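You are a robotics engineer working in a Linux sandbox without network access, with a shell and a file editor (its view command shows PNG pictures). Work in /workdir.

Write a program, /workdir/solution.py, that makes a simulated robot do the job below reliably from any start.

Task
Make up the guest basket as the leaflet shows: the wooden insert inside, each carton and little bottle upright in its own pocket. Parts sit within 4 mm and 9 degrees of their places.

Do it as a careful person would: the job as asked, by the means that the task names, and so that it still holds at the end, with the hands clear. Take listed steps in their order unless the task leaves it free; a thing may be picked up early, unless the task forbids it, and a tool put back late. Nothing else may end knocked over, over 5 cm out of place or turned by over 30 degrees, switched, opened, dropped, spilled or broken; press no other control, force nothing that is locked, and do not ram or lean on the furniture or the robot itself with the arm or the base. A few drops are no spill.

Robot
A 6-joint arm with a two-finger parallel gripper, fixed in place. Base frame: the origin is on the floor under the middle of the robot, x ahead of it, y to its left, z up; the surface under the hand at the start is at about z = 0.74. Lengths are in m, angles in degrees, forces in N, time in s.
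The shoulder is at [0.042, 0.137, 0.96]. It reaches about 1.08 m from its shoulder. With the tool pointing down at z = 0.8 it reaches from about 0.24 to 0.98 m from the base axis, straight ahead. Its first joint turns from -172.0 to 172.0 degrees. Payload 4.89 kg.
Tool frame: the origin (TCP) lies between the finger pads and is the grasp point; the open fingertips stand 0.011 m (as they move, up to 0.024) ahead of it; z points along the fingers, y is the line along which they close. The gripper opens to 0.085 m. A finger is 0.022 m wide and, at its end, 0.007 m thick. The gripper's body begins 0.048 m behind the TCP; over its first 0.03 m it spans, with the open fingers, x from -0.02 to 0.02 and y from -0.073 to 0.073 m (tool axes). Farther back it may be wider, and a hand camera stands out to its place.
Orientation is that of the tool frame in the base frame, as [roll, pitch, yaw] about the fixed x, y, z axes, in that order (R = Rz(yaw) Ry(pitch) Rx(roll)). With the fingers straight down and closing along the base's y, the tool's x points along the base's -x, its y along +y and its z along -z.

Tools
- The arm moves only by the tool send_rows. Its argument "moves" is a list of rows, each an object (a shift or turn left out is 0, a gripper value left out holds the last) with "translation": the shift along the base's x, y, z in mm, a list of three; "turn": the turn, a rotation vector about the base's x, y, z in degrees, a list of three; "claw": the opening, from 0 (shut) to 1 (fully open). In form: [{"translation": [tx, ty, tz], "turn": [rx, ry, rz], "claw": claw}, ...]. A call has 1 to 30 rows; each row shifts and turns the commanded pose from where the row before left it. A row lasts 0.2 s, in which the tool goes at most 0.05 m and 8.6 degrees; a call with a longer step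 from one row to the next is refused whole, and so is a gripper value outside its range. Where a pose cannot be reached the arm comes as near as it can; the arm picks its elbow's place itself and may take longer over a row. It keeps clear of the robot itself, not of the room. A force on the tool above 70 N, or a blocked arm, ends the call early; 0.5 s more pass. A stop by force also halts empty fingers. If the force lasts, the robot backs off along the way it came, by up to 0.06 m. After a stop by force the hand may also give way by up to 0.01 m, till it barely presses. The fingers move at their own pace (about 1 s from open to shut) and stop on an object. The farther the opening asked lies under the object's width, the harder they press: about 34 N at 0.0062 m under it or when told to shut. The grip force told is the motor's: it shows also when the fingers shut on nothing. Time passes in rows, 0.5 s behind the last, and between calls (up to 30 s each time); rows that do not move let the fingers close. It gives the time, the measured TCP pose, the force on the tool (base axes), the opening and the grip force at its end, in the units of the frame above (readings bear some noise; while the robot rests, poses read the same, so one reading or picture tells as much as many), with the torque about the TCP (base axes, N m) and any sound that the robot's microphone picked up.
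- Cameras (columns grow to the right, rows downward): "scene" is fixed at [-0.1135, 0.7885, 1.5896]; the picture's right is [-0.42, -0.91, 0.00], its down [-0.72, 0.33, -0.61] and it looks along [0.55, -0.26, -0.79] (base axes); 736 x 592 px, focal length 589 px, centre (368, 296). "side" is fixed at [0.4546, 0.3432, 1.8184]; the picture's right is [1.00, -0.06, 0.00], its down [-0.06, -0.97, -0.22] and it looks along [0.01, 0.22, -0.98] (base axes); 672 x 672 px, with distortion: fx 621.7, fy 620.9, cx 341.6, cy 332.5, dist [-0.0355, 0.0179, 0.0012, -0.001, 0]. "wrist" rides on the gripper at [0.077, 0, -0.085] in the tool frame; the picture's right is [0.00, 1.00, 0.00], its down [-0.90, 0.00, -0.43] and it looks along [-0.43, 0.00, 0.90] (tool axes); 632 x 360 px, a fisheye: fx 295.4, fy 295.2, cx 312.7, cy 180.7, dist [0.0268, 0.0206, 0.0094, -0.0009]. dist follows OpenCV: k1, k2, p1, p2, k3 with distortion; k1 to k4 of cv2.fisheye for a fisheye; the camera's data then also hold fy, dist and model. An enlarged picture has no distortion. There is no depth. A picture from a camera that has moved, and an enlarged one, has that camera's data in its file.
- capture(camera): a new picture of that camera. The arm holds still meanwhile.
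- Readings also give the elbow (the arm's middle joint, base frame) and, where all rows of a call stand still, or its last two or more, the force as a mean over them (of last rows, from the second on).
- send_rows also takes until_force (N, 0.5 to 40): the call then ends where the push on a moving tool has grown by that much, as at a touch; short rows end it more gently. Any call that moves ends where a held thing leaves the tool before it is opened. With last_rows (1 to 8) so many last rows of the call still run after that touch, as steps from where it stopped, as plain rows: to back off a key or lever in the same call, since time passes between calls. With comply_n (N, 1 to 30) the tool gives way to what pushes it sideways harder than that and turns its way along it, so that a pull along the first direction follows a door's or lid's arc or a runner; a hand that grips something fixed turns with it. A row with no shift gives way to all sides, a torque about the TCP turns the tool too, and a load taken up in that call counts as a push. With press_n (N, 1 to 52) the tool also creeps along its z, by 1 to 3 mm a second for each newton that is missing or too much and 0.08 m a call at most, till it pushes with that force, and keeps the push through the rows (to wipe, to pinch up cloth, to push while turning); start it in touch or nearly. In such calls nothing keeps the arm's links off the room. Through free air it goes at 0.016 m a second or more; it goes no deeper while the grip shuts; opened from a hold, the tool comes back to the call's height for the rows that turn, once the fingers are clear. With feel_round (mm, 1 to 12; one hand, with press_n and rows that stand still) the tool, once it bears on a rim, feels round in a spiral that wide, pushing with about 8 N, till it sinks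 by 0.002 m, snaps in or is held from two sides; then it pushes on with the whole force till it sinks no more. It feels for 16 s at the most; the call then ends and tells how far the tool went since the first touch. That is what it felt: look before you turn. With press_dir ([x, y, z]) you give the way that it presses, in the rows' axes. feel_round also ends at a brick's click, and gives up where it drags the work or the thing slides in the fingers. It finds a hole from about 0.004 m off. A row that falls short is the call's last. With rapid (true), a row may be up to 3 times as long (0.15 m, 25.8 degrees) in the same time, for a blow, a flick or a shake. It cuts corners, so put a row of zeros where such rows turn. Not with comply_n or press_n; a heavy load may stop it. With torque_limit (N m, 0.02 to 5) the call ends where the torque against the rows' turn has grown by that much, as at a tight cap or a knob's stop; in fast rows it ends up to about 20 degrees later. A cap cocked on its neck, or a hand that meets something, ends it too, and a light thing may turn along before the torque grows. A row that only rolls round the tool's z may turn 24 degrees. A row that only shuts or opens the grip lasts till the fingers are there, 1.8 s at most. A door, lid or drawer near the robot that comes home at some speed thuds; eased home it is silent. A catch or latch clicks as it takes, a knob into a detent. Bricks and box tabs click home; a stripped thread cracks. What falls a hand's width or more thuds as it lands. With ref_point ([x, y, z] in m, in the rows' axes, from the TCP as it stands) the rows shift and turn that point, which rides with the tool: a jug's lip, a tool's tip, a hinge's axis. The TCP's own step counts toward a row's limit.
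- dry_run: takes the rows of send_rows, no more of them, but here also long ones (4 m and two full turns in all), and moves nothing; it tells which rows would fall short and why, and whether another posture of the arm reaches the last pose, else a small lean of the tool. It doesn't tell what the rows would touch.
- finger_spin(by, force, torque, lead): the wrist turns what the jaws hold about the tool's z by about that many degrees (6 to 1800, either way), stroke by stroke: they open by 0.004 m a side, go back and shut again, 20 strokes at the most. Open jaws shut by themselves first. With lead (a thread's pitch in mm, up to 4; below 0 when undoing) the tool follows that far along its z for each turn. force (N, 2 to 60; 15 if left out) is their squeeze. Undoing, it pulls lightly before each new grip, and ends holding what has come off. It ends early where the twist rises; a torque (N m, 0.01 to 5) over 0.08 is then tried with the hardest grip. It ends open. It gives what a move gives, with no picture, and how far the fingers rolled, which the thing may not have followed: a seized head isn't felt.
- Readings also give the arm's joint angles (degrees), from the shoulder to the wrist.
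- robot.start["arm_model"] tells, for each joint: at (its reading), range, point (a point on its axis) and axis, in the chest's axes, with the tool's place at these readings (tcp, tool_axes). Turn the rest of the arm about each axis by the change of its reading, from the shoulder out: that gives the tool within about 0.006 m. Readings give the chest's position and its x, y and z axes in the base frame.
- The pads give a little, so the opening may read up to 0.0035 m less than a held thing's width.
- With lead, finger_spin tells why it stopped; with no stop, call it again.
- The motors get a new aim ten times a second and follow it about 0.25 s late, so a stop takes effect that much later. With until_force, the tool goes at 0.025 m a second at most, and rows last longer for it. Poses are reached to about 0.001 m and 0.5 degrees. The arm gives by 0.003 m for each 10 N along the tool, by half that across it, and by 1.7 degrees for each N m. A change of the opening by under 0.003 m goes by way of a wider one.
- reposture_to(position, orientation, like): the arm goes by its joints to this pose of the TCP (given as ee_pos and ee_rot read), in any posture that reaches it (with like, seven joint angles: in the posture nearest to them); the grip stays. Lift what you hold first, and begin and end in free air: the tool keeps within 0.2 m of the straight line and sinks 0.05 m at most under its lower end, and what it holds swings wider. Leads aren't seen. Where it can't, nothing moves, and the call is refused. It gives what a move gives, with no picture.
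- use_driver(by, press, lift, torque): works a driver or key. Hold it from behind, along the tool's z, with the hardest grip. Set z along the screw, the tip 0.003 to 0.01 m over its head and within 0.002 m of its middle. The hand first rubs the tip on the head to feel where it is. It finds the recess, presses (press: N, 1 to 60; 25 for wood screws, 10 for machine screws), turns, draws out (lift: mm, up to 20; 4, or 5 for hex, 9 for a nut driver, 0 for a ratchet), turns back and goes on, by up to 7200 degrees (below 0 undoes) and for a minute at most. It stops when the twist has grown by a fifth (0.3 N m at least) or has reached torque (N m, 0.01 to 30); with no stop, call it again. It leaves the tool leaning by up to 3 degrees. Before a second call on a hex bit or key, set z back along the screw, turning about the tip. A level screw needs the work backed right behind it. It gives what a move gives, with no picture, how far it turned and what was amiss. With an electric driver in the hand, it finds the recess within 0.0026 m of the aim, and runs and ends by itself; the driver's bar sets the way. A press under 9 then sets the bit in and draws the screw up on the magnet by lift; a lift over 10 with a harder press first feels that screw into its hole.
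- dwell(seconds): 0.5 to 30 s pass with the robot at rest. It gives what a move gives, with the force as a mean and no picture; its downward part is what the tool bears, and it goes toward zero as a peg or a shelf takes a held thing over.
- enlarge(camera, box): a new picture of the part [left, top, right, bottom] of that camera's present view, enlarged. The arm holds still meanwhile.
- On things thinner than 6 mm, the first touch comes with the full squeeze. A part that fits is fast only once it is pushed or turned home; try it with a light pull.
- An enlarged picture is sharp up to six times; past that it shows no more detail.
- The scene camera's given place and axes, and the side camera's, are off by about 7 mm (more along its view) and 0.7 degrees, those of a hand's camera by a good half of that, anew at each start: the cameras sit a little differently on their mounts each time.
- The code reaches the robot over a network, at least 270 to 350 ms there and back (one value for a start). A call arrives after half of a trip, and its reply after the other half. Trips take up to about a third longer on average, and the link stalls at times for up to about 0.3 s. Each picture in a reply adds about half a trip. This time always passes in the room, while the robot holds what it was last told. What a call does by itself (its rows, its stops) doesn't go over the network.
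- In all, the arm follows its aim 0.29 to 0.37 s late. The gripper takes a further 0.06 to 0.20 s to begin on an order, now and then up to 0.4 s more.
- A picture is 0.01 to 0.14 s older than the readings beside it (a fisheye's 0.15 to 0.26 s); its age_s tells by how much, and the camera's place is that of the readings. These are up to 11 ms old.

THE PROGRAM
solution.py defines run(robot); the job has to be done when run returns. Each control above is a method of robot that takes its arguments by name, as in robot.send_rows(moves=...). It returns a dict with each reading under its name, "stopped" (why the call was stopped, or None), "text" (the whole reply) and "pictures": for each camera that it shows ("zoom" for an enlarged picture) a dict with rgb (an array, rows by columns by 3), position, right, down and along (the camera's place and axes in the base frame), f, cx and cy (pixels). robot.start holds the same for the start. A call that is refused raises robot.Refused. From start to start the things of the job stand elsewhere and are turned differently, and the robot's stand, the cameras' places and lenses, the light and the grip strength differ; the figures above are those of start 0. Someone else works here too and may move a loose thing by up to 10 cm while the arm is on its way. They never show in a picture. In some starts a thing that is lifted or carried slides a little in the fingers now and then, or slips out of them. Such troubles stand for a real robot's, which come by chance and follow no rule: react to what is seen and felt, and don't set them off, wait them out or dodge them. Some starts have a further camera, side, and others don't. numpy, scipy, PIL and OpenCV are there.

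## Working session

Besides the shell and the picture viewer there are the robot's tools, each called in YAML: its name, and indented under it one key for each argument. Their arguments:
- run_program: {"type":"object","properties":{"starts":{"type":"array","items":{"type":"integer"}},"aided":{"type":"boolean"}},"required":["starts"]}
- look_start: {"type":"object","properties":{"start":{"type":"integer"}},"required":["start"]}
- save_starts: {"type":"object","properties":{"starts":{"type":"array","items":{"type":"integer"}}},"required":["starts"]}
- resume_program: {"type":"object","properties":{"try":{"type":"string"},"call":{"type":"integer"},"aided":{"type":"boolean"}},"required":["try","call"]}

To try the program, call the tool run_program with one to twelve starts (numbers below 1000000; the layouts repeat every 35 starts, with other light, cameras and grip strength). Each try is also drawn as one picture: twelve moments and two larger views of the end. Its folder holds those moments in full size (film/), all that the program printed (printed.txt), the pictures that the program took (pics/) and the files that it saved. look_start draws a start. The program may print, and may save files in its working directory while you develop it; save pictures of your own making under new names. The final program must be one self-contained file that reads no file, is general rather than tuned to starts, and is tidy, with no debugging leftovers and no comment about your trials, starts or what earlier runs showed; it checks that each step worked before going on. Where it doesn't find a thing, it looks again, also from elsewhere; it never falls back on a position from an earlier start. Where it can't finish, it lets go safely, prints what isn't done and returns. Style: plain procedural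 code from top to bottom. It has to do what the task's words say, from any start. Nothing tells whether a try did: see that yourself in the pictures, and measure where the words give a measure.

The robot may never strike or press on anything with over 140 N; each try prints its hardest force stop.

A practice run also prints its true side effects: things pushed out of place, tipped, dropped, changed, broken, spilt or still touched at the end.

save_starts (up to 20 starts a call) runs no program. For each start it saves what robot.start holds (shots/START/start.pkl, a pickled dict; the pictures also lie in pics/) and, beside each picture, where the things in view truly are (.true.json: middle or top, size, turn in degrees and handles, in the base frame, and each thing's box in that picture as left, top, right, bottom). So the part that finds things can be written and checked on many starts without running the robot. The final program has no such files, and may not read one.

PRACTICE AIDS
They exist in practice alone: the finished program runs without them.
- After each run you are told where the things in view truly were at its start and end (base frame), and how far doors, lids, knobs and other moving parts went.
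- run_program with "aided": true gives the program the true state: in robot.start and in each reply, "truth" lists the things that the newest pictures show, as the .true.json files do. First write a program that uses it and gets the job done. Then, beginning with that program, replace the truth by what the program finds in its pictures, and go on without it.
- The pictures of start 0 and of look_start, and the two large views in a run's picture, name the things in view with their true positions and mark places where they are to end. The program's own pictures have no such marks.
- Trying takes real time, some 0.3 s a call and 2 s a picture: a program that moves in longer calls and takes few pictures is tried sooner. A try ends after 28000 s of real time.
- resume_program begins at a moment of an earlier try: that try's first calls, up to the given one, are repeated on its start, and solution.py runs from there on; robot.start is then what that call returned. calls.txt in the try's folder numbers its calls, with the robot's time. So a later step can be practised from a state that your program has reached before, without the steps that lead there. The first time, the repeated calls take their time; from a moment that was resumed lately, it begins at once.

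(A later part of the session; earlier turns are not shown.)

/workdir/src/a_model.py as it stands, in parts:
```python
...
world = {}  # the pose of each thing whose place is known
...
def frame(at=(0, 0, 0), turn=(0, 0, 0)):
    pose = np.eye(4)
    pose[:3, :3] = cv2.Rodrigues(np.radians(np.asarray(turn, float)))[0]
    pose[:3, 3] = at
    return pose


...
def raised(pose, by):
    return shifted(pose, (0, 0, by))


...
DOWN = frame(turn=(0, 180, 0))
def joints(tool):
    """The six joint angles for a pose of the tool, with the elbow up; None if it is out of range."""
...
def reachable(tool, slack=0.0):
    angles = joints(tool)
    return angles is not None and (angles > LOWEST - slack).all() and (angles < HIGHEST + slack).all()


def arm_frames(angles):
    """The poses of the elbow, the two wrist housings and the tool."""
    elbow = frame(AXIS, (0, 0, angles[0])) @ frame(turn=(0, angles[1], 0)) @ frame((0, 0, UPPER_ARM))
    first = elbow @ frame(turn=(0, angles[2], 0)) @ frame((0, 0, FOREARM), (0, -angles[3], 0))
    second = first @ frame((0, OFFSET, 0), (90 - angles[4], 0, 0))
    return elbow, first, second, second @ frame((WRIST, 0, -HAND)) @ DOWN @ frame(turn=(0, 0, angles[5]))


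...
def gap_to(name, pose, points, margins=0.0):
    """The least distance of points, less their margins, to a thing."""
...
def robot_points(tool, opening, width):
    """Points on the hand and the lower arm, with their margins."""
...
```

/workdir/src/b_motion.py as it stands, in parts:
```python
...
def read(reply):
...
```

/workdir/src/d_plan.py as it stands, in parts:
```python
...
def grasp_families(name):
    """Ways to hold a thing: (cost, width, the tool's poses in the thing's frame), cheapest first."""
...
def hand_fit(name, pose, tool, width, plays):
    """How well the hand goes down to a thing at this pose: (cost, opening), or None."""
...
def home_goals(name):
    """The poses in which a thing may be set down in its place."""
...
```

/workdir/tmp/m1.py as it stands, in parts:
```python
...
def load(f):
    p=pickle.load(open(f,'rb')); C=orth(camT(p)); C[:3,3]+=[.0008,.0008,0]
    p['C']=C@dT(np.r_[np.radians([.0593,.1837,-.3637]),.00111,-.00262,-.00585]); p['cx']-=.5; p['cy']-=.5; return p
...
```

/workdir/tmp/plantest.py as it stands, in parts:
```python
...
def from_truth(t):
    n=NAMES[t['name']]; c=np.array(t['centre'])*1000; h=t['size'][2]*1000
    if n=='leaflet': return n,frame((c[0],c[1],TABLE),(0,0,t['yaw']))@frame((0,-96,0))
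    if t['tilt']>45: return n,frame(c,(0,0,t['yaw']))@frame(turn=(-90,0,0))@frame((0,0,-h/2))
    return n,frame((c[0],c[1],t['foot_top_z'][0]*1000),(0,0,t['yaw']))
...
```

```bash
cd /workdir; cat src/a_model.py
```

```text
"""Make up the guest basket: the insert, then the bottles, the small cartons and the long cartons.

Lengths are in mm and angles in degrees. A pose is a 4 x 4 matrix in the base frame. Each thing has
its origin in the middle of its foot, z up along it and x along its width.
"""
from functools import lru_cache

import cv2
import numpy as np
from scipy.spatial.transform import Rotation

TABLE = 740.0
CARRY = TABLE + 102.0  # nothing that stands on the table reaches this high, the leaflet aside

BOTTLES = {"shampoo": "green", "conditioner": "pink", "bath gel": "orange", "lotion": "white"}
CARTONS = {"soap": ("cream", 53.7, 17.8, 51.8), "shower cap": ("blue", 53.7, 17.8, 71.8),
           "dental kit": ("teal", 35.7, 16.8, 191.7), "comb": ("red", 30.7, 15.8, 191.7)}
POCKETS = {"shampoo": (-47, -24), "conditioner": (-16, -48), "bath gel": (16, -48), "lotion": (47, -24),
           "soap": (-41, 12), "shower cap": (41, 12), "dental kit": (-22.5, 48), "comb": (20.5, 48)}
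STEPS = [["insert"], ["shampoo", "conditioner", "bath gel", "lotion"], ["soap", "shower cap"],
         ["dental kit", "comb"]]
BAND = 9.7  # height of a carton's coloured end
INSERT_TOP, POCKET_FLOOR, BASKET_FLOOR = 26.0, 4.0, 5.0
LEAFLET_SLOPE = 60.0

world = {}  # the pose of each thing whose place is known
state = {}  # the robot, its last readings, what it holds and its camera's calibration


# ---------------------------------------------------------------- poses

def frame(at=(0, 0, 0), turn=(0, 0, 0)):
    pose = np.eye(4)
    pose[:3, :3] = cv2.Rodrigues(np.radians(np.asarray(turn, float)))[0]
    pose[:3, 3] = at
    return pose


def inverse(pose):
    back = np.eye(4)
    back[:3, :3] = pose[:3, :3].T
    back[:3, 3] = -pose[:3, :3].T @ pose[:3, 3]
    return back


def moved(pose, points):
    return np.asarray(points, float) @ pose[:3, :3].T + pose[:3, 3]


def shifted(pose, by):
    pose = pose.copy()
    pose[:3, 3] += by
    return pose


def raised(pose, by):
    return shifted(pose, (0, 0, by))


def turn_between(a, b):
    return Rotation.from_matrix(b[:3, :3] @ a[:3, :3].T).as_rotvec(degrees=True)


def between(a, b, part):
    pose = frame(turn=turn_between(a, b) * part) @ a
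    pose[:3, 3] = a[:3, 3] + (b[:3, 3] - a[:3, 3]) * part
    return pose


def size(vector):
    return float(np.linalg.norm(vector))


def unit(vectors):
    return vectors / (np.linalg.norm(vectors, axis=-1, keepdims=True) + 1e-12)


def wrapped(angle, period=360.0):
    return (angle + period / 2) % period - period / 2


def heading(vector):
    return float(np.degrees(np.arctan2(vector[1], vector[0])))


def lean(a, b=np.eye(4)):
    """The angle between the z axes of two poses."""
    return float(np.degrees(np.arccos(np.clip(a[:3, 2] @ b[:3, 2], -1, 1))))


# ---------------------------------------------------------------- the arm

AXIS = np.array([60.0, 0.0, 960.0])
UPPER_ARM, FOREARM, OFFSET, WRIST, HAND = 425.0, 392.0, 134.0, 100.0, 242.0
LOWEST = np.array([-165, -90, 13, -60, 15, -170])
HIGHEST = np.array([165, 108, 150, 265, 165, 170])
DOWN = frame(turn=(0, 180, 0))


def joints(tool):
    """The six joint angles for a pose of the tool, with the elbow up; None if it is out of range."""
    z = tool[:3, 2]
    wrist = tool[:3, 3] - HAND * z - AXIS
    span = np.hypot(wrist[0], wrist[1])
    if span < 2 * OFFSET:
        return None
    swing = np.arctan2(wrist[1], wrist[0]) - np.arcsin(OFFSET / span)
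    out = np.array([np.cos(swing), np.sin(swing), 0])
    pitch = np.arctan2(-z @ out, -z[2])
    a, b = wrist @ out - WRIST * np.cos(pitch), wrist[2] + WRIST * np.sin(pitch)
    cosine = (a * a + b * b - UPPER_ARM ** 2 - FOREARM ** 2) / (2 * UPPER_ARM * FOREARM)
    if abs(cosine) > 1:
        return None
    elbow = np.arccos(cosine)
    shoulder = np.arctan2(a, b) - np.arctan2(FOREARM * np.sin(elbow), UPPER_ARM + FOREARM * cosine)
    back = np.array([0, 0, np.sin(pitch)]) - out * np.cos(pitch)
    roll = np.arctan2(-back @ tool[:3, 1], back @ tool[:3, 0])
    side = np.arccos(np.clip(z[1] * out[0] - z[0] * out[1], -1, 1))
    return np.degrees([swing, shoulder, elbow, shoulder + elbow - pitch, side, roll])


def reachable(tool, slack=0.0):
    angles = joints(tool)
    return angles is not None and (angles > LOWEST - slack).all() and (angles < HIGHEST + slack).all()


def arm_frames(angles):
    """The poses of the elbow, the two wrist housings and the tool."""
    elbow = frame(AXIS, (0, 0, angles[0])) @ frame(turn=(0, angles[1], 0)) @ frame((0, 0, UPPER_ARM))
    first = elbow @ frame(turn=(0, angles[2], 0)) @ frame((0, 0, FOREARM), (0, -angles[3], 0))
    second = first @ frame((0, OFFSET, 0), (90 - angles[4], 0, 0))
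    return elbow, first, second, second @ frame((WRIST, 0, -HAND)) @ DOWN @ frame(turn=(0, 0, angles[5]))


# ---------------------------------------------------------------- shapes

def block(x, y, z, kind="box"):
    ends = np.array([x, y, z], float)
    return kind, frame(ends.mean(axis=1)), np.abs(ends[:, 1] - ends[:, 0]) / 2


def rod(radius, z, y=0.0):
    return block((-radius, radius), (y - radius, y + radius), z, "rod")


@lru_cache(None)
def solids(name):
    if name in BOTTLES:
        return [rod(12.1, (0, 55))]
    if name in CARTONS:
        _, width, depth, height = CARTONS[name]
        return [block((-width / 2, width / 2), (-depth / 2, depth / 2), (0, height))]
    if name == "insert":
        return [rod(79, (0, INSERT_TOP)), rod(5, (INSERT_TOP, 49), 12), rod(9.5, (49, 66), 12)]
    if name == "basket":
        handles = [("box", frame((107 * s, 4.5 * s, 76), (0, 0, -8)), np.array([8.0, 45, 13])) for s in (-1, 1)]
        return [("bowl", frame((0, 0, 32)), np.array([110.0, 110, 32]))] + handles
    board = frame(turn=(LEAFLET_SLOPE, 0, 0)) @ frame((0, 152, -2))
    return [("box", board, np.array([210.0, 152, 3])), block((-210, 210), (20, 193), (0, 4))]


def fingertip(opening):
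    """How far the fingertips stand ahead of the TCP."""
    return float(np.sqrt(57.0 ** 2 - (opening / 2 - 5.5) ** 2) - 32.5)


def hand_solids(opening, tip):
    """The fingers first, then the rest of the hand, in the tool frame."""
    half = opening / 2
    parts = []
    for x, y, z in [((-11, 11), (half, half + 7), (tip - 38, tip)),
                    ((-7.5, 7.5), (half + 7, half + 13.5), (tip - 42, tip - 6)),
                    ((-16, 16), (half, half + 33), (tip - 58, tip - 41)),
                    ((-18, 18), (min(half, 10), half / 2 + 52), (-65, tip - 58)),
                    ((-15, 15), (30, half / 5 + 66), (-97, -65))]:
        parts += [block(x, y, z), block(x, (-y[0], -y[1]), z)]
    return parts + [block((-20, 20), (-40, 40), (-105, -48)), rod(39, (-215, -100)),
                    block((-56, -30), (-17, 17), (-124, -81)), block((38, 70), (-10, 10), (-128, -100)),
                    ("box", frame((83, 0, -97), (0, -25.5, 0)), np.array([13.0, 14, 13]))]


def distance(solid, points):
    """How far points lie outside a solid, given in the solid's thing's frame."""
    kind, pose, half = solid
    local = (points - pose[:3, 3]) @ pose[:3, :3]
    if kind == "bowl":
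        section = np.stack([np.hypot(local[:, 0], local[:, 1]), local[:, 2] + 32], axis=1)
        outline = np.array([[0, 0], [86, 0], [96, 25], [104.5, 58]])
        gaps = []
        for a, b in zip(outline, outline[1:]):
            along = np.clip((section - a) @ (b - a) / ((b - a) @ (b - a)), 0, 1)
            gaps.append(np.linalg.norm(section - a - along[:, None] * (b - a), axis=1))
        return np.min(gaps, axis=0) - BASKET_FLOOR
    over = np.abs(local) - half
    if kind == "rod":
        over = np.stack([np.hypot(local[:, 0], local[:, 1]) - half[0], over[:, 2]], axis=1)
    return np.linalg.norm(np.maximum(over, 0), axis=1) + np.minimum(over.max(axis=1), 0)


def skin(solid, spacing):
    """Points on the surface of a box or rod, with their normals."""
    kind, pose, half = solid
    grids = [np.linspace(-h, h, int(2 * h / spacing) + 2) for h in half]
    points, normals = [], []
    for axis in range(3) if kind == "box" else [2]:
        for sign in (-1, 1):
            face = np.stack(np.meshgrid(*[[sign * half[axis]] if k == axis else grids[k] for k in range(3)]), -1)
            face = face.reshape(-1, 3)
            if kind == "rod":
                face = face[np.hypot(face[:, 0], face[:, 1]) < half[0]]
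            points.append(face)
            normals.append(np.tile(np.eye(3)[axis] * sign, (len(face), 1)))
    if kind == "rod":
        ring = circle(int(2 * np.pi * half[0] / spacing) + 4)
        points += [ring * half[0] + (0, 0, z) for z in grids[2]]
        normals += [ring] * len(grids[2])
    return moved(pose, np.vstack(points)), np.vstack(normals) @ pose[:3, :3].T


def circle(count):
    angles = (np.arange(count) + 0.5) * 2 * np.pi / count
    return np.stack([np.cos(angles), np.sin(angles), 0 * angles], axis=1)


@lru_cache(None)
def hull(name):
    return np.vstack([skin(solid, 9 if name == "insert" else 6)[0] for solid in solids(name)])


@lru_cache(None)
def hand_hull(opening, width):
    """Points on the hand as it closes from the opening to the width, each with a margin of its own."""
    points, margins = [], []
    for index, solid in enumerate(hand_solids(opening, fingertip(width))):
        points.append(skin(solid, 5 if index < 4 else 13)[0])
        margins.append(np.full(len(points[-1]), 0.0 if index < 4 else 2.0 if index < 6 else 5.0))
    return np.vstack(points), np.concatenate(margins)


def middle(name, pose):
    kind, centre, half = solids(name)[0]
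    return moved(pose, centre[:3, 3])


def extent(name):
    kind, centre, half = solids(name)[0]
    return {"basket": 135.0, "insert": 82.0}.get(name, size(half[1:] if kind == "rod" else half))


def gap_to(name, pose, points, margins=0.0):
    """The least distance of points, less their margins, to a thing."""
    local = moved(inverse(pose), points)
    margins = np.broadcast_to(margins, len(points))
    near = np.linalg.norm(points - middle(name, pose), axis=1) - margins < extent(name) + 40
    if not near.any():
        return 40.0
    return min(float((distance(solid, local[near]) - margins[near]).min()) for solid in solids(name))


def gap(points, margins=0.0, skip=()):
    return min([40.0] + [gap_to(name, pose, points, margins) for name, pose in world.items() if name not in skip])


def robot_points(tool, opening, width):
    """Points on the hand and the lower arm, with their margins."""
    points, margins = hand_hull(round(opening), round(width))
    elbow, first, second, _ = arm_frames(joints(tool))
    links = np.vstack([moved(first, [(0, y, 0) for y in (-25, 25, 75)]),
                       moved(second, [(x, 0, 0) for x in (-25, 25, 60)] + [(WRIST, 0, z) for z in (-25, 25)]),
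                       np.linspace(first[:3, 3], elbow[:3, 3], 6)[1:]])
    return np.vstack([moved(tool, points), links]), np.concatenate([margins, np.full(len(links), 60.0)])
```

```bash
cd /workdir; cat src/b_motion.py src/d_plan.py tmp/plantest.py
```

```text
# ---------------------------------------------------------------- moving

def read(reply):
    state["tool"] = frame(np.array(reply["ee_pos"]) * 1000,
                          Rotation.from_euler("xyz", reply["ee_rot"], degrees=True).as_rotvec(degrees=True))
    state["opening"] = reply["opening"] * 1000
    state["force"] = np.array(reply["force"])
    state["squeeze"] = reply["grasp_force"]
    return reply["stopped"]


def paced(leg, step):
    """Poses along a leg, one for each row, easing in and out."""
    efforts = [max(size(b[:3, 3] - a[:3, 3]) / step, size(turn_between(a, b)) / min(7.5, step / 2))
               for a, b in zip(leg, leg[1:])]
    marks = np.concatenate([[0], np.cumsum(efforts)]) + np.arange(len(leg)) * 1e-9
    count = 1
    while True:
        speeds = np.minimum(1, 0.4 * np.minimum(np.arange(count) + 1, count - np.arange(count)))
        if speeds.sum() >= marks[-1]:
            break
        count += 1
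    spots = np.interp(np.cumsum(speeds) / speeds.sum() * marks[-1], marks, np.arange(len(leg)))
    return [between(leg[min(int(s), len(leg) - 2)], leg[min(int(s), len(leg) - 2) + 1],
                    s - min(int(s), len(leg) - 2)) for s in spots]


def follow(legs, step=44.0, **options):
    """Go along the legs, each a list of poses. Gives the reason if the arm was stopped."""
    poses = [state["tool"]]
    for leg in legs:
        poses += paced([poses[-1]] + list(leg), step)
    rows = [{"translation": (b[:3, 3] - a[:3, 3]).tolist(), "turn": turn_between(a, b).tolist()}
            for a, b in zip(poses, poses[1:])]
    if not options:
        rows.append({"translation": [0, 0, 0]})
    for first in range(0, len(rows), 30):
        stopped = read(state["robot"].send_rows(moves=rows[first:first + 30], **options))
        if stopped:
            return stopped
    return None


def settle(target, point=(0, 0, 0), within=0.45):
    """Bring the tool to a nearby pose, till a point that rides with it is closely in place."""
    for _ in range(4):
        off = size(moved(state["tool"], point) - moved(target, point))
        if off < within and size(turn_between(state["tool"], target)) < 0.4:
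            break
        if follow([[target]], step=20):
            break


def feel(target, force, step=5.0):
    """Go straight to a pose, stopping at a touch. True if nothing was touched."""
    return not follow([[target]], step=step, until_force=force)


def set_fingers(opening):
    read(state["robot"].send_rows(moves=[{"claw": float(np.clip(opening / 85, 0, 1))}]))


def moving_points(tool):
    """Points on the robot and on what it holds."""
    points, margins = robot_points(tool, state["opening"], state["opening"])
    if not state["held"]:
        return points, margins
    load = moved(tool @ state["grip"], hull(state["held"]))
    return np.vstack([points, load]), np.concatenate([margins, np.zeros(len(load))])


def underside(tool):
    points, margins = moving_points(tool)
    return float((points[:, 2] - margins).min())


def route(target):
    """Up, across and down to a pose, as low as is clear; None if there is no such way."""
    start, end = joints(state["tool"]), joints(target)
    if start is None or end is None:
        return None
    count = int(max(np.abs(end - start).max() / 5, size(target[:3, 3] - state["tool"][:3, 3]) / 20)) + 2
    for lift in (0, 30, 60, 115, 170, 230, 300):
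        way = []
        for part in np.linspace(0, 1, count):
            pose = arm_frames(start + (end - start) * part)[3]
            pose = raised(pose, max(0, CARRY + lift - underside(pose)))
            if not reachable(pose, slack=4) or gap(*moving_points(pose)) < 8:
                break
            way.append(pose)
        else:
            return [way[:1], way[1:], [target]]
    return None


def travel(target):
    """Go to a pose over everything on the table. True if the tool got there."""
    legs = route(target)
    if legs is None:
        return False
    ends = [state["tool"]] + [leg[-1] for leg in legs]
    legs = [leg for leg, a, b in zip(legs, ends, ends[1:]) if len(leg) > 1 or size(b[:3, 3] - a[:3, 3]) > 0.5]
    return not follow(legs, step=36 if state["held"] else 44)


# ---------------------------------------------------------------- choosing a grasp

def grasp_families(name):
    """Ways to hold a thing: (cost, width, the tool's poses in the thing's frame), cheapest first."""
    if name == "insert":
        sides = [(0, 19.0, range(0, 360, 15), (0, 12), [(0, 55)], [(0, 9), (0.5, 6)])]
    elif name in BOTTLES:
        sides = [(0, 23.6, range(0, 360, 15), (0, 0), [(0, 46), (1, 36), (2, 26)], [(0, 9), (0.3, 5), (1, 1)])]
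    else:
        _, width, depth, height = CARTONS[name]
        levels = [(0, height - 10), (0.5, height - 22), (2, height / 2)]
        if height > 100:
            levels = [(0, height - 22), (0.3, height - 36), (0.6, height - 50), (1, height - 10), (2, height / 2)]
        reaches = [(0, 9), (0.3, 6), (0.6, 1.5), (0.8, -1.8)]
        sides = [(0, depth, (0, 180), (0, 0), levels, reaches), (1, width, (90, 270), (0, 0), levels, reaches)]
    families = []
    for side_cost, width, spins, axis, levels, reaches in sides:
        for tilt in (0, 15, 30, 45, 60, 75, 90, 135, -15, -30, -45, -90):
            for level_cost, level in levels:
                for reach_cost, reach in reaches:
                    hand = frame(turn=(0, -tilt, 0)) @ DOWN @ frame((0, 0, reach - fingertip(width)))
                    poses = [frame((*axis, level), (0, 0, spin)) @ hand for spin in spins]
                    cost = side_cost + level_cost + reach_cost + abs(tilt) / 20 + (tilt < 0)
                    families.append((cost, width, poses))
    return sorted(families, key=lambda family: family[0])


def hand_fit(name, pose, tool, width, plays):
    """How well the hand goes down to a thing at this pose: (cost, opening), or None."""
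    if tool[2, 2] > -0.45 or not reachable(tool) or not reachable(raised(tool, 110)):
        return None
    angles = joints(tool)
    strain = abs(angles[5]) / 150 + max(0, 35 - angles[2]) / 20 + max(0, abs(angles[4] - 90) - 45) / 15
    for rank, play in enumerate(plays):
        points, margins = robot_points(tool, width + play, width)
        if (points[:, 2] - margins).min() < TABLE + 1.2 or gap_to(name, pose, points, margins) < 1.0:
            return None
        room = 40.0
        for height in (0, 12, 25, 45, 70, 100):
            room = min(room, gap(points + (0, 0, height), margins, skip=(name,)))
            if room < 1.0:
                break
        else:
            return strain + rank + max(0, 9 - room) / 3, width + play
    return None


def plan_move(name, start, goals, limit=np.inf):
    """The best grasp that takes a thing from its start to one of the goals, given as (cost, pose)."""
    best, known = None, {}
    for base_cost, width, grasps in grasp_families(name):
        if base_cost >= limit:
            break
        for grasp in grasps:
            pick = hand_fit(name, start, start @ grasp, width, (13, 7))
            if pick is None:
                continue
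            for goal_cost, goal in goals:
                if base_cost + pick[0] + goal_cost >= limit:
                    continue
                key = tuple(np.round((goal @ grasp)[:3] * (20, 20, 20, 2)).astype(int).ravel())
                if key not in known:
                    known[key] = hand_fit(name, goal, goal @ grasp, width, (8, 3.5))
                if known[key] is None:
                    continue
                swing = abs(joints(start @ grasp)[5] - joints(goal @ grasp)[5]) / 300
                cost = base_cost + pick[0] + goal_cost + known[key][0] + swing
                if cost < limit:
                    limit = cost
                    best = {"grasp": grasp, "width": width, "goal": goal, "cost": cost,
                            "opening": pick[1], "release": known[key][1]}
    return best


def home_base(name):
    return world["basket" if name == "insert" else "insert"]


def home(name):
    if name == "insert":
        return raised(world["basket"], BASKET_FLOOR)
    return world["insert"] @ frame((*POCKETS[name], POCKET_FLOOR))


def home_goals(name):
    """The poses in which a thing may be set down in its place."""
    pose = home(name)
    if name == "insert":
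        away = unit(pose[:3, 3] * (1, 1, 0))
        turned = [pose @ frame(turn=(0, 0, spin)) for spin in (0, 180)]
        return [(2 * (1 - goal[:3, 1] @ away), goal) for goal in turned]
    if name in BOTTLES:
        return [(0, pose @ frame(turn=(0, 0, spin))) for spin in range(0, 360, 15)]
    poses = [(0, pose)]
    if CARTONS[name][3] > 100:
        # Leant outward within its pocket's play, a long carton leaves room for a finger beside its neighbour.
        outward = np.sign(POCKETS[name][0])
        poses.append((1.5, pose @ frame((0, 0, 11), (0, 3.5 * outward, 0)) @ frame((0, 0, -10))))
    return [(cost, goal @ frame(turn=(0, 0, spin))) for cost, goal in poses for spin in (0, 180)]


def resting(name):
    """The ways in which a thing can rest on a level surface, with its middle over the origin."""
    if name not in POCKETS:
        return [frame()]
    half = solids(name)[0][2]
    poses = [frame(), frame((0, half[2], half[1]), (90, 0, 0))]
    if name in CARTONS:
        poses.append(frame((-half[2], 0, half[0]), (0, 90, 0)))
    return poses + [frame((0, 0, 2 * half[2]), (180, 0, 0))]


def free_spots(name):
    """Places on the table, among those where things stood, that are roomy and in easy reach."""
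    outline = cv2.convexHull(np.array(state["ground"], np.float32))
    here = middle(name, world[name])
    spots = []
    for x in np.arange(outline[..., 0].min(), outline[..., 0].max(), 30):
        for y in np.arange(outline[..., 1].min(), outline[..., 1].max(), 30):
            out = np.hypot(x - AXIS[0], y)
            if cv2.pointPolygonTest(outline, (float(x), float(y)), False) < 0 or not 420 < out < 830:
                continue
            spot = np.array([x, y, TABLE + 30])
            room = min(min(distance(solid, moved(inverse(pose), [spot]))[0] for solid in solids(other))
                       for other, pose in world.items() if other != name)
            if room > extent(name) + 15:
                spots.append((size(spot - here) / 4 - min(room - extent(name), 90), x, y))
    chosen = []
    for _, x, y in sorted(spots):
        if all(np.hypot(x - a, y - b) > 80 for a, b in chosen):
            chosen.append((x, y))
    return chosen[:5]


def plan_detour(name):
    """A move to a free place on the table from which the thing can be taken home."""
    start = world[name]
    long = name in CARTONS and CARTONS[name][3] > 100
    ways = resting(name)[1:2] if long else resting(name)[:2]
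    for rest in ways:
        for x, y in free_spots(name):
            out = heading((x - AXIS[0], y))
            goals = []
            for spin in range(0, 360, 30):
                goal = frame((x, y, TABLE), (0, 0, out + spin)) @ rest
                onward = plan_move(name, goal, home_goals(name), limit=12)
                if onward and gap(moved(goal, hull(name)), skip=(name,)) > 15:
                    goals.append((onward["cost"], goal))
            plan = plan_move(name, start, goals)
            if plan:
                return plan
    return None
import sys,json,pickle,time
exec(open('src/a_model.py').read()+open('src/b_motion.py').read()+open('src/d_plan.py').read())
np.set_printoptions(precision=1,suppress=True)
NAMES={'guest basket':'basket','wooden insert':'insert','guest soap carton':'soap','shower cap carton':'shower cap','dental kit carton':'dental kit','comb carton':'comb','guest shampoo miniature':'shampoo','guest conditioner miniature':'conditioner','guest bath gel miniature':'bath gel','guest lotion miniature':'lotion','leaflet':'leaflet'}
def from_truth(t):
    n=NAMES[t['name']]; c=np.array(t['centre'])*1000; h=t['size'][2]*1000
    if n=='leaflet': return n,frame((c[0],c[1],TABLE),(0,0,t['yaw']))@frame((0,-96,0))
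    if t['tilt']>45: return n,frame(c,(0,0,t['yaw']))@frame(turn=(-90,0,0))@frame((0,0,-h/2))
    return n,frame((c[0],c[1],t['foot_top_z'][0]*1000),(0,0,t['yaw']))
if __name__=='__main__':
  T=frame((500,300,900),(10,170,20)); q=joints(T); print(q,np.abs(arm_frames(q)[3]-T).max())
  for i in map(int,sys.argv[1:]):
    world.clear()
    for t in json.load(open(f'shots/{i}/pics/000_scene.true.json'))['things']:
        n,p=from_truth(t); world[n]=p
        if t['tilt']>45: world[n][2,3]=TABLE+CARTONS[n][2]/2
    state['ground']=[middle(n,p)[:2] for n,p in world.items() if n!='leaflet']
    print('start',i)
    for n in sum(STEPS,[]):
      for k in range(3):
        t0=time.time(); p=plan_move(n,world[n],home_goals(n)); kind='home'
        if p is None: p=plan_detour(n); kind='DETOUR'
        if p is None: print('  ',n,'NO PLAN'); world[n]=home(n); break
        G=p['grasp']; print('  ',n,kind,'cost %.1f w %.0f open %.0f rel %.0f tilt %.0f'%(p['cost'],p['width'],p['opening'],p['release'],lean(G,DOWN)),'tip',moved(G,(0,0,fingertip(p['width']))),'q7',joints(world[n]@G)[5].round(),joints(p['goal']@G)[5].round(),'lean %.1f'%lean(p['goal']),'%.1fs'%(time.time()-t0))
        world[n]=p['goal']
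        if kind=='home': break
```

```bash
cd /workdir; cat dev/base.py dev/t1.py
```

```text
import numpy as np, cv2, pickle, json
from scipy.spatial.transform import Rotation as Rot
np.set_printoptions(precision=4,suppress=True,linewidth=200)
S={}
def pose(R,p):
    T=np.eye(4); T[:3,:3]=R; T[:3,3]=p; return T
def rv(v): return Rot.from_rotvec(np.radians(v)).as_matrix()
def tool(r): return pose(Rot.from_euler('xyz',r['ee_rot'],degrees=True).as_matrix(),r['ee_pos'])
DOWN=np.diag([-1.,1,-1])
def ik(T):
    z=T[:3,2]; W=T[:3,3]-0.242*z-[0.06,0,0.96]
    h=np.hypot(W[0],W[1])
    if h<0.2: return None
    q1=np.arctan2(W[1],W[0])-np.arcsin(0.134/h)
    r=np.array([np.cos(q1),np.sin(q1),0]); l=np.array([-r[1],r[0],0])
    q6=np.arccos(np.clip(z@l,-1,1)); phi=np.arctan2(-z@r,-z[2])
    a,b=W@r-0.1*np.cos(phi),W[2]+0.1*np.sin(phi)
    c=(a*a+b*b-.425**2-.392**2)/(2*.425*.392)
    if abs(c)>1: return None
    q4=np.arccos(c); q2=np.arctan2(a,b)-np.arctan2(.392*np.sin(q4),.425+.392*c)
    x0=-(r*np.cos(phi)-np.array([0,0,1])*np.sin(phi))
    q7=np.arctan2(np.cross(x0,T[:3,0])@z,x0@T[:3,0])
    return np.degrees([q1,q2,q4,q2+q4-phi,q6,q7])
def fk(q):
    q1,q2,q4,q5,q6,q7=np.radians(q); phi=q2+q4-q5
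    R=Rot.from_euler('ZYXZ'[:3],[q1,phi,-(q6-np.pi/2)]).as_matrix()@DOWN@rv([0,0,np.degrees(q7)])
    a=.425*np.sin(q2)+.392*np.sin(q2+q4)+.1*np.cos(phi); b=.425*np.cos(q2)+.392*np.cos(q2+q4)-.1*np.sin(phi)
    W=rv([0,0,q[0]])@[a,.134,b]+[.06,0,.96]
    return pose(R,W+.242*R[:,2])
def note(r):
    if 'ee_pos' in r: S['T']=tool(r); S['r']=r
    if 'truth' in r: S['truth']=r['truth']
    return r
def rows_of(path,claw=None):
    rows=[]
    for A,B in zip(path,path[1:]):
        row={'translation':((B[:3,3]-A[:3,3])*1000).tolist(),'turn':Rot.from_matrix(B[:3,:3]@A[:3,:3].T).as_rotvec(degrees=True).tolist()}
        if claw is not None: row['claw']=claw
        rows.append(row)
    return rows
def line(A,B,step=.04,ang=7):
    v=Rot.from_matrix(B[:3,:3]@A[:3,:3].T).as_rotvec(degrees=True)
    n=int(max(np.linalg.norm(B[:3,3]-A[:3,3])/step,np.linalg.norm(v)/ang))+1
    return [pose(rv(v*k/n)@A[:3,:3],A[:3,3]+(B[:3,3]-A[:3,3])*k/n) for k in range(n+1)]
def arc(A,B):
    qa,qb=ik(A),ik(B)
    n=1
    while True:
        P=[fk(qa+(qb-qa)*k/n) for k in range(n+1)]
        R=rows_of(P)
        if max(np.linalg.norm(r['translation']) for r in R)<45 and max(np.linalg.norm(r['turn']) for r in R)<8: return P
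        n+=1
def send(path,claw=None,**kw):
    rows=rows_of(path,claw)
    for i in range(0,len(rows),30):
        r=note(S['robot'].send_rows(moves=rows[i:i+30],**kw))
        if r['stopped']: print('STOP',r['stopped']); break
    return r
def err(T):
    return (S['T'][:3,3]-T[:3,3])*1000, Rot.from_matrix(S['T'][:3,:3]@T[:3,:3].T).as_rotvec(degrees=True)
def grip(w):
    return note(S['robot'].send_rows(moves=[{'claw':float(w/0.085)}]))
def pixel(p,X):
    d=np.asarray(X)-p['position']; x,y,z=d@p['right'],d@p['down'],d@p['along']
    if p.get('model')=='fisheye':
        r=np.hypot(x,y)+1e-9; t=np.arctan2(r,z); k=p['dist']; td=t*(1+k[0]*t**2+k[1]*t**4+k[2]*t**6+k[3]*t**8)
        x,y=x*td/r,y*td/r
    else: x,y=x/z,y/z
    return np.array([p['f']*x+p['cx'],p.get('fy',p['f'])*y+p['cy']])
def keep(name,r,cam):
    p=dict(r['pictures'][cam]); p['tool']=S['T'].copy(); p['truth']=r.get('truth'); p['opening']=S['r']['opening']
    pickle.dump(p,open(name+'.pkl','wb')); cv2.imwrite(name+'.png',p['rgb'][:,:,::-1]); return p
def zoom(name,cam,p,X,rad):
    u=pixel(p,X); h=rad/np.linalg.norm(np.asarray(X)-p['position'])*p['f']; H,W=p['rgb'].shape[:2]
    box=[int(max(0,u[0]-h*W/H)),int(max(0,u[1]-h)),int(min(W,u[0]+h*W/H)),int(min(H,u[1]+h))]
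    r=S['robot'].enlarge(camera=cam,box=box); return keep(name,r,'zoom')
def cap(name,cam):
    return keep(name,S['robot'].capture(camera=cam),cam)
def thing(n):
    return [t for t in S['all'] if n in t['name']][0]
def begin(robot):
    S['robot']=robot; note(robot.start); t=robot.start.get('truth'); S['all']=t['things'] if isinstance(t,dict) else t
def look_pose(X,dist,az,el):
    """camera at dist from X, seen from azimuth az (direction camera->X), elevation el"""
    Rc=rv([0,0,az])@rv([0,-(90-el)+25.5,0])@DOWN
    along=Rc@np.array([-.43,0,.903]); C=np.asarray(X)-dist*along
    return pose(Rc,C-Rc@np.array([.077,0,-.085]))
def zoomsq(name,cam,p,X,rad):
    u=pixel(p,X); h=rad/np.linalg.norm(np.asarray(X)-p['position'])*p['f']
    box=[int(u[0]-h),int(u[1]-h),int(u[0]+h),int(u[1]+h)]
    try: r=S['robot'].enlarge(camera=cam,box=box)
    except Exception as e: print('refused',box,e); return None
    return keep(name,r,'zoom')
def run(robot):
    begin(robot)
    sc=robot.start['pictures']['scene']; sd=robot.start['pictures']['side']
    C=S['T'].copy()
    def go(T):
        nonlocal C
        if ik(T) is None: print('unreachable'); return False
        U=C.copy(); U[2,3]=max(U[2,3],.97); V=T.copy(); V[2,3]=max(V[2,3],.97)
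        if ik(U) is None: U=C
        if ik(V) is None: V=T
        send(line(C,U)[:-1]+arc(U,V)+line(V,T)[1:]+[T]); C=T; return True
    P=np.array([.30,.55,1.08]); v=P-sc['position']; v/=np.linalg.norm(v); z=np.array([0,0,-1.])+v[2]*v; z/=np.linalg.norm(z)
    k=0
    for x,ws in []:
        go(pose(np.c_[x,np.cross(z,x),z],P))
        for w in ws:
            grip(w); zoomsq(f'g{k}','scene',sc,P-.06*z,.12); zoomsq(f'h{k}','scene',sc,P-.01*z,.06); k+=1
    grip(.085)
    k=0
    def views(name,X,L):
        for j,(az,el,d,rad) in enumerate(L):
            if go(look_pose(X,d,az,el)):
                zoomsq(f'{name}{j}','wrist',robot.start['pictures']['wrist']|{'position':np.zeros(3),'right':np.eye(3)[0],'down':np.eye(3)[1],'along':np.eye(3)[2]},[0,0,d],rad)
    ins=np.array(thing('insert')['centre']); ins[2]=0.765
    views('i',ins,[(50,65,.19,.085),(50,60,.45,.095),(140,65,.19,.085),(140,70,.35,.095),(-40,65,.19,.085),(-40,55,.35,.095),(50,35,.25,.085),(-100,70,.2,.085)])
    b=np.array(thing('basket')['centre']); b[2]=.77
    views('k',b,[(42,88,.3,.125),(132,88,.3,.125),(132,30,.35,.135),(-48,40,.3,.135),(42,60,.3,.135)])
    b=np.array(thing('shampoo')['centre'])
    views('b',b,[(130,25,.3,.04),(70,65,.18,.04),(-20,45,.2,.04)])
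    b=np.array(thing('shower')['centre'])
    views('s',b,[(54,35,.25,.06),(-80,50,.22,.06)])
    b=np.array(thing('dental')['centre'])
    views('d',b,[(28,65,.25,.11),(118,50,.25,.11)])
    views('l',[.743,.855,.873],[(46,45,.5,.27),(76,35,.5,.27)])
    print(robot.capture(camera='wrist')['truth'][-1])
```

```bash
cd /workdir; timeout 60 python3 -u - <<'E'
import sys,time
sys.argv=['x']
exec(open('tmp/plantest.py').read().split("if __name__")[0])
T=frame((500,300,900),(10,170,20)); q=joints(T); print(q,np.abs(arm_frames(q)[3]-T).max())
T=frame((586.5,203.4,1041.7))@DOWN; print(joints(T))
world.clear()
for t in json.load(open(f'shots/0/pics/000_scene.true.json'))['things']:
    n,p=from_truth(t); world[n]=p; print(n,p[:3,3],t['yaw'],t['tilt'])
name='insert'
f=grasp_families(name); print(len(f))
g=f[0][2][0]; tool=world[name]@g
print(tool, joints(tool), reachable(tool), reachable(raised(tool,110)))
t0=time.time(); points,margins=robot_points(tool,32,19); print(len(points),time.time()-t0)
print((points[:,2]-margins).min(), gap_to(name,world[name],points,margins))
t0=time.time(); print(hand_fit(name,world[name],tool,19,(13,7)),time.time()-t0)
goal=home_goals(name)[0][1]
t0=time.time(); print(hand_fit(name,goal,goal@g,19,(8,3.5)),time.time()-t0)
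E
```

```text
[ 15.    9.2 124.  145.7  80.1  22.8] 1.1368683772161603e-13
[  7.4   9.2  94.9 104.1  90.    7.4]
basket [331. 509. 740.] 42.0 0
insert [551. 697. 740.] 168.0 0
soap [795. 534. 740.] -25.0 0
shower cap [801. 309. 740.] 144.0 0
dental kit [611.1 332.2 748. ] 28.0 90
comb [697.5 408.7 748. ] 16.0 90
shampoo [312. 728. 740.] 72.0 0
conditioner [380. 761. 740.] 102.0 0
bath gel [177. 841. 740.] -32.0 0
lotion [218. 881. 740.] -39.0 0
24
[[  1.   -0.2  -0.  548.5]
 [ -0.2  -1.    0.  685.3]
 [ -0.    0.   -1.  810.4]
 [  0.    0.    0.    1. ]] [  45.4   58.3   51.3  109.6   90.  -122.6] True True
2173 0.003791332244873047
786.0 6.650541786577815
(np.float64(0.817641052760599), 32) 0.005208730697631836
(np.float64(0.05162037081997542), 27) 0.011447429656982422
```

```bash
cd /workdir; export OMP_NUM_THREADS=1 OPENBLAS_NUM_THREADS=1; timeout 120 python3 -u tmp/plantest.py 0 1
```

```text
[ 15.    9.2 124.  145.7  80.1  22.8] 1.1368683772161603e-13
start 0
   insert home cost 2.8 w 19 open 32 rel 27 tilt 0 tip [ 0. 12. 46.] q7 -123.0 8.0 lean 0.0 1.4s
   shampoo home cost 0.1 w 24 open 37 rel 32 tilt 0 tip [ 0. -0. 37.] q7 4.0 4.0 lean 0.0 0.4s
   conditioner home cost 0.2 w 24 open 37 rel 32 tilt 0 tip [ 0. -0. 37.] q7 1.0 17.0 lean 0.0 0.3s
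   bath gel home cost 0.0 w 24 open 37 rel 32 tilt 0 tip [-0.  0. 37.] q7 -0.0 2.0 lean 0.0 0.3s
   lotion home cost 0.4 w 24 open 37 rel 32 tilt 0 tip [-0.  0. 37.] q7 -10.0 -11.0 lean 0.0 0.4s
```

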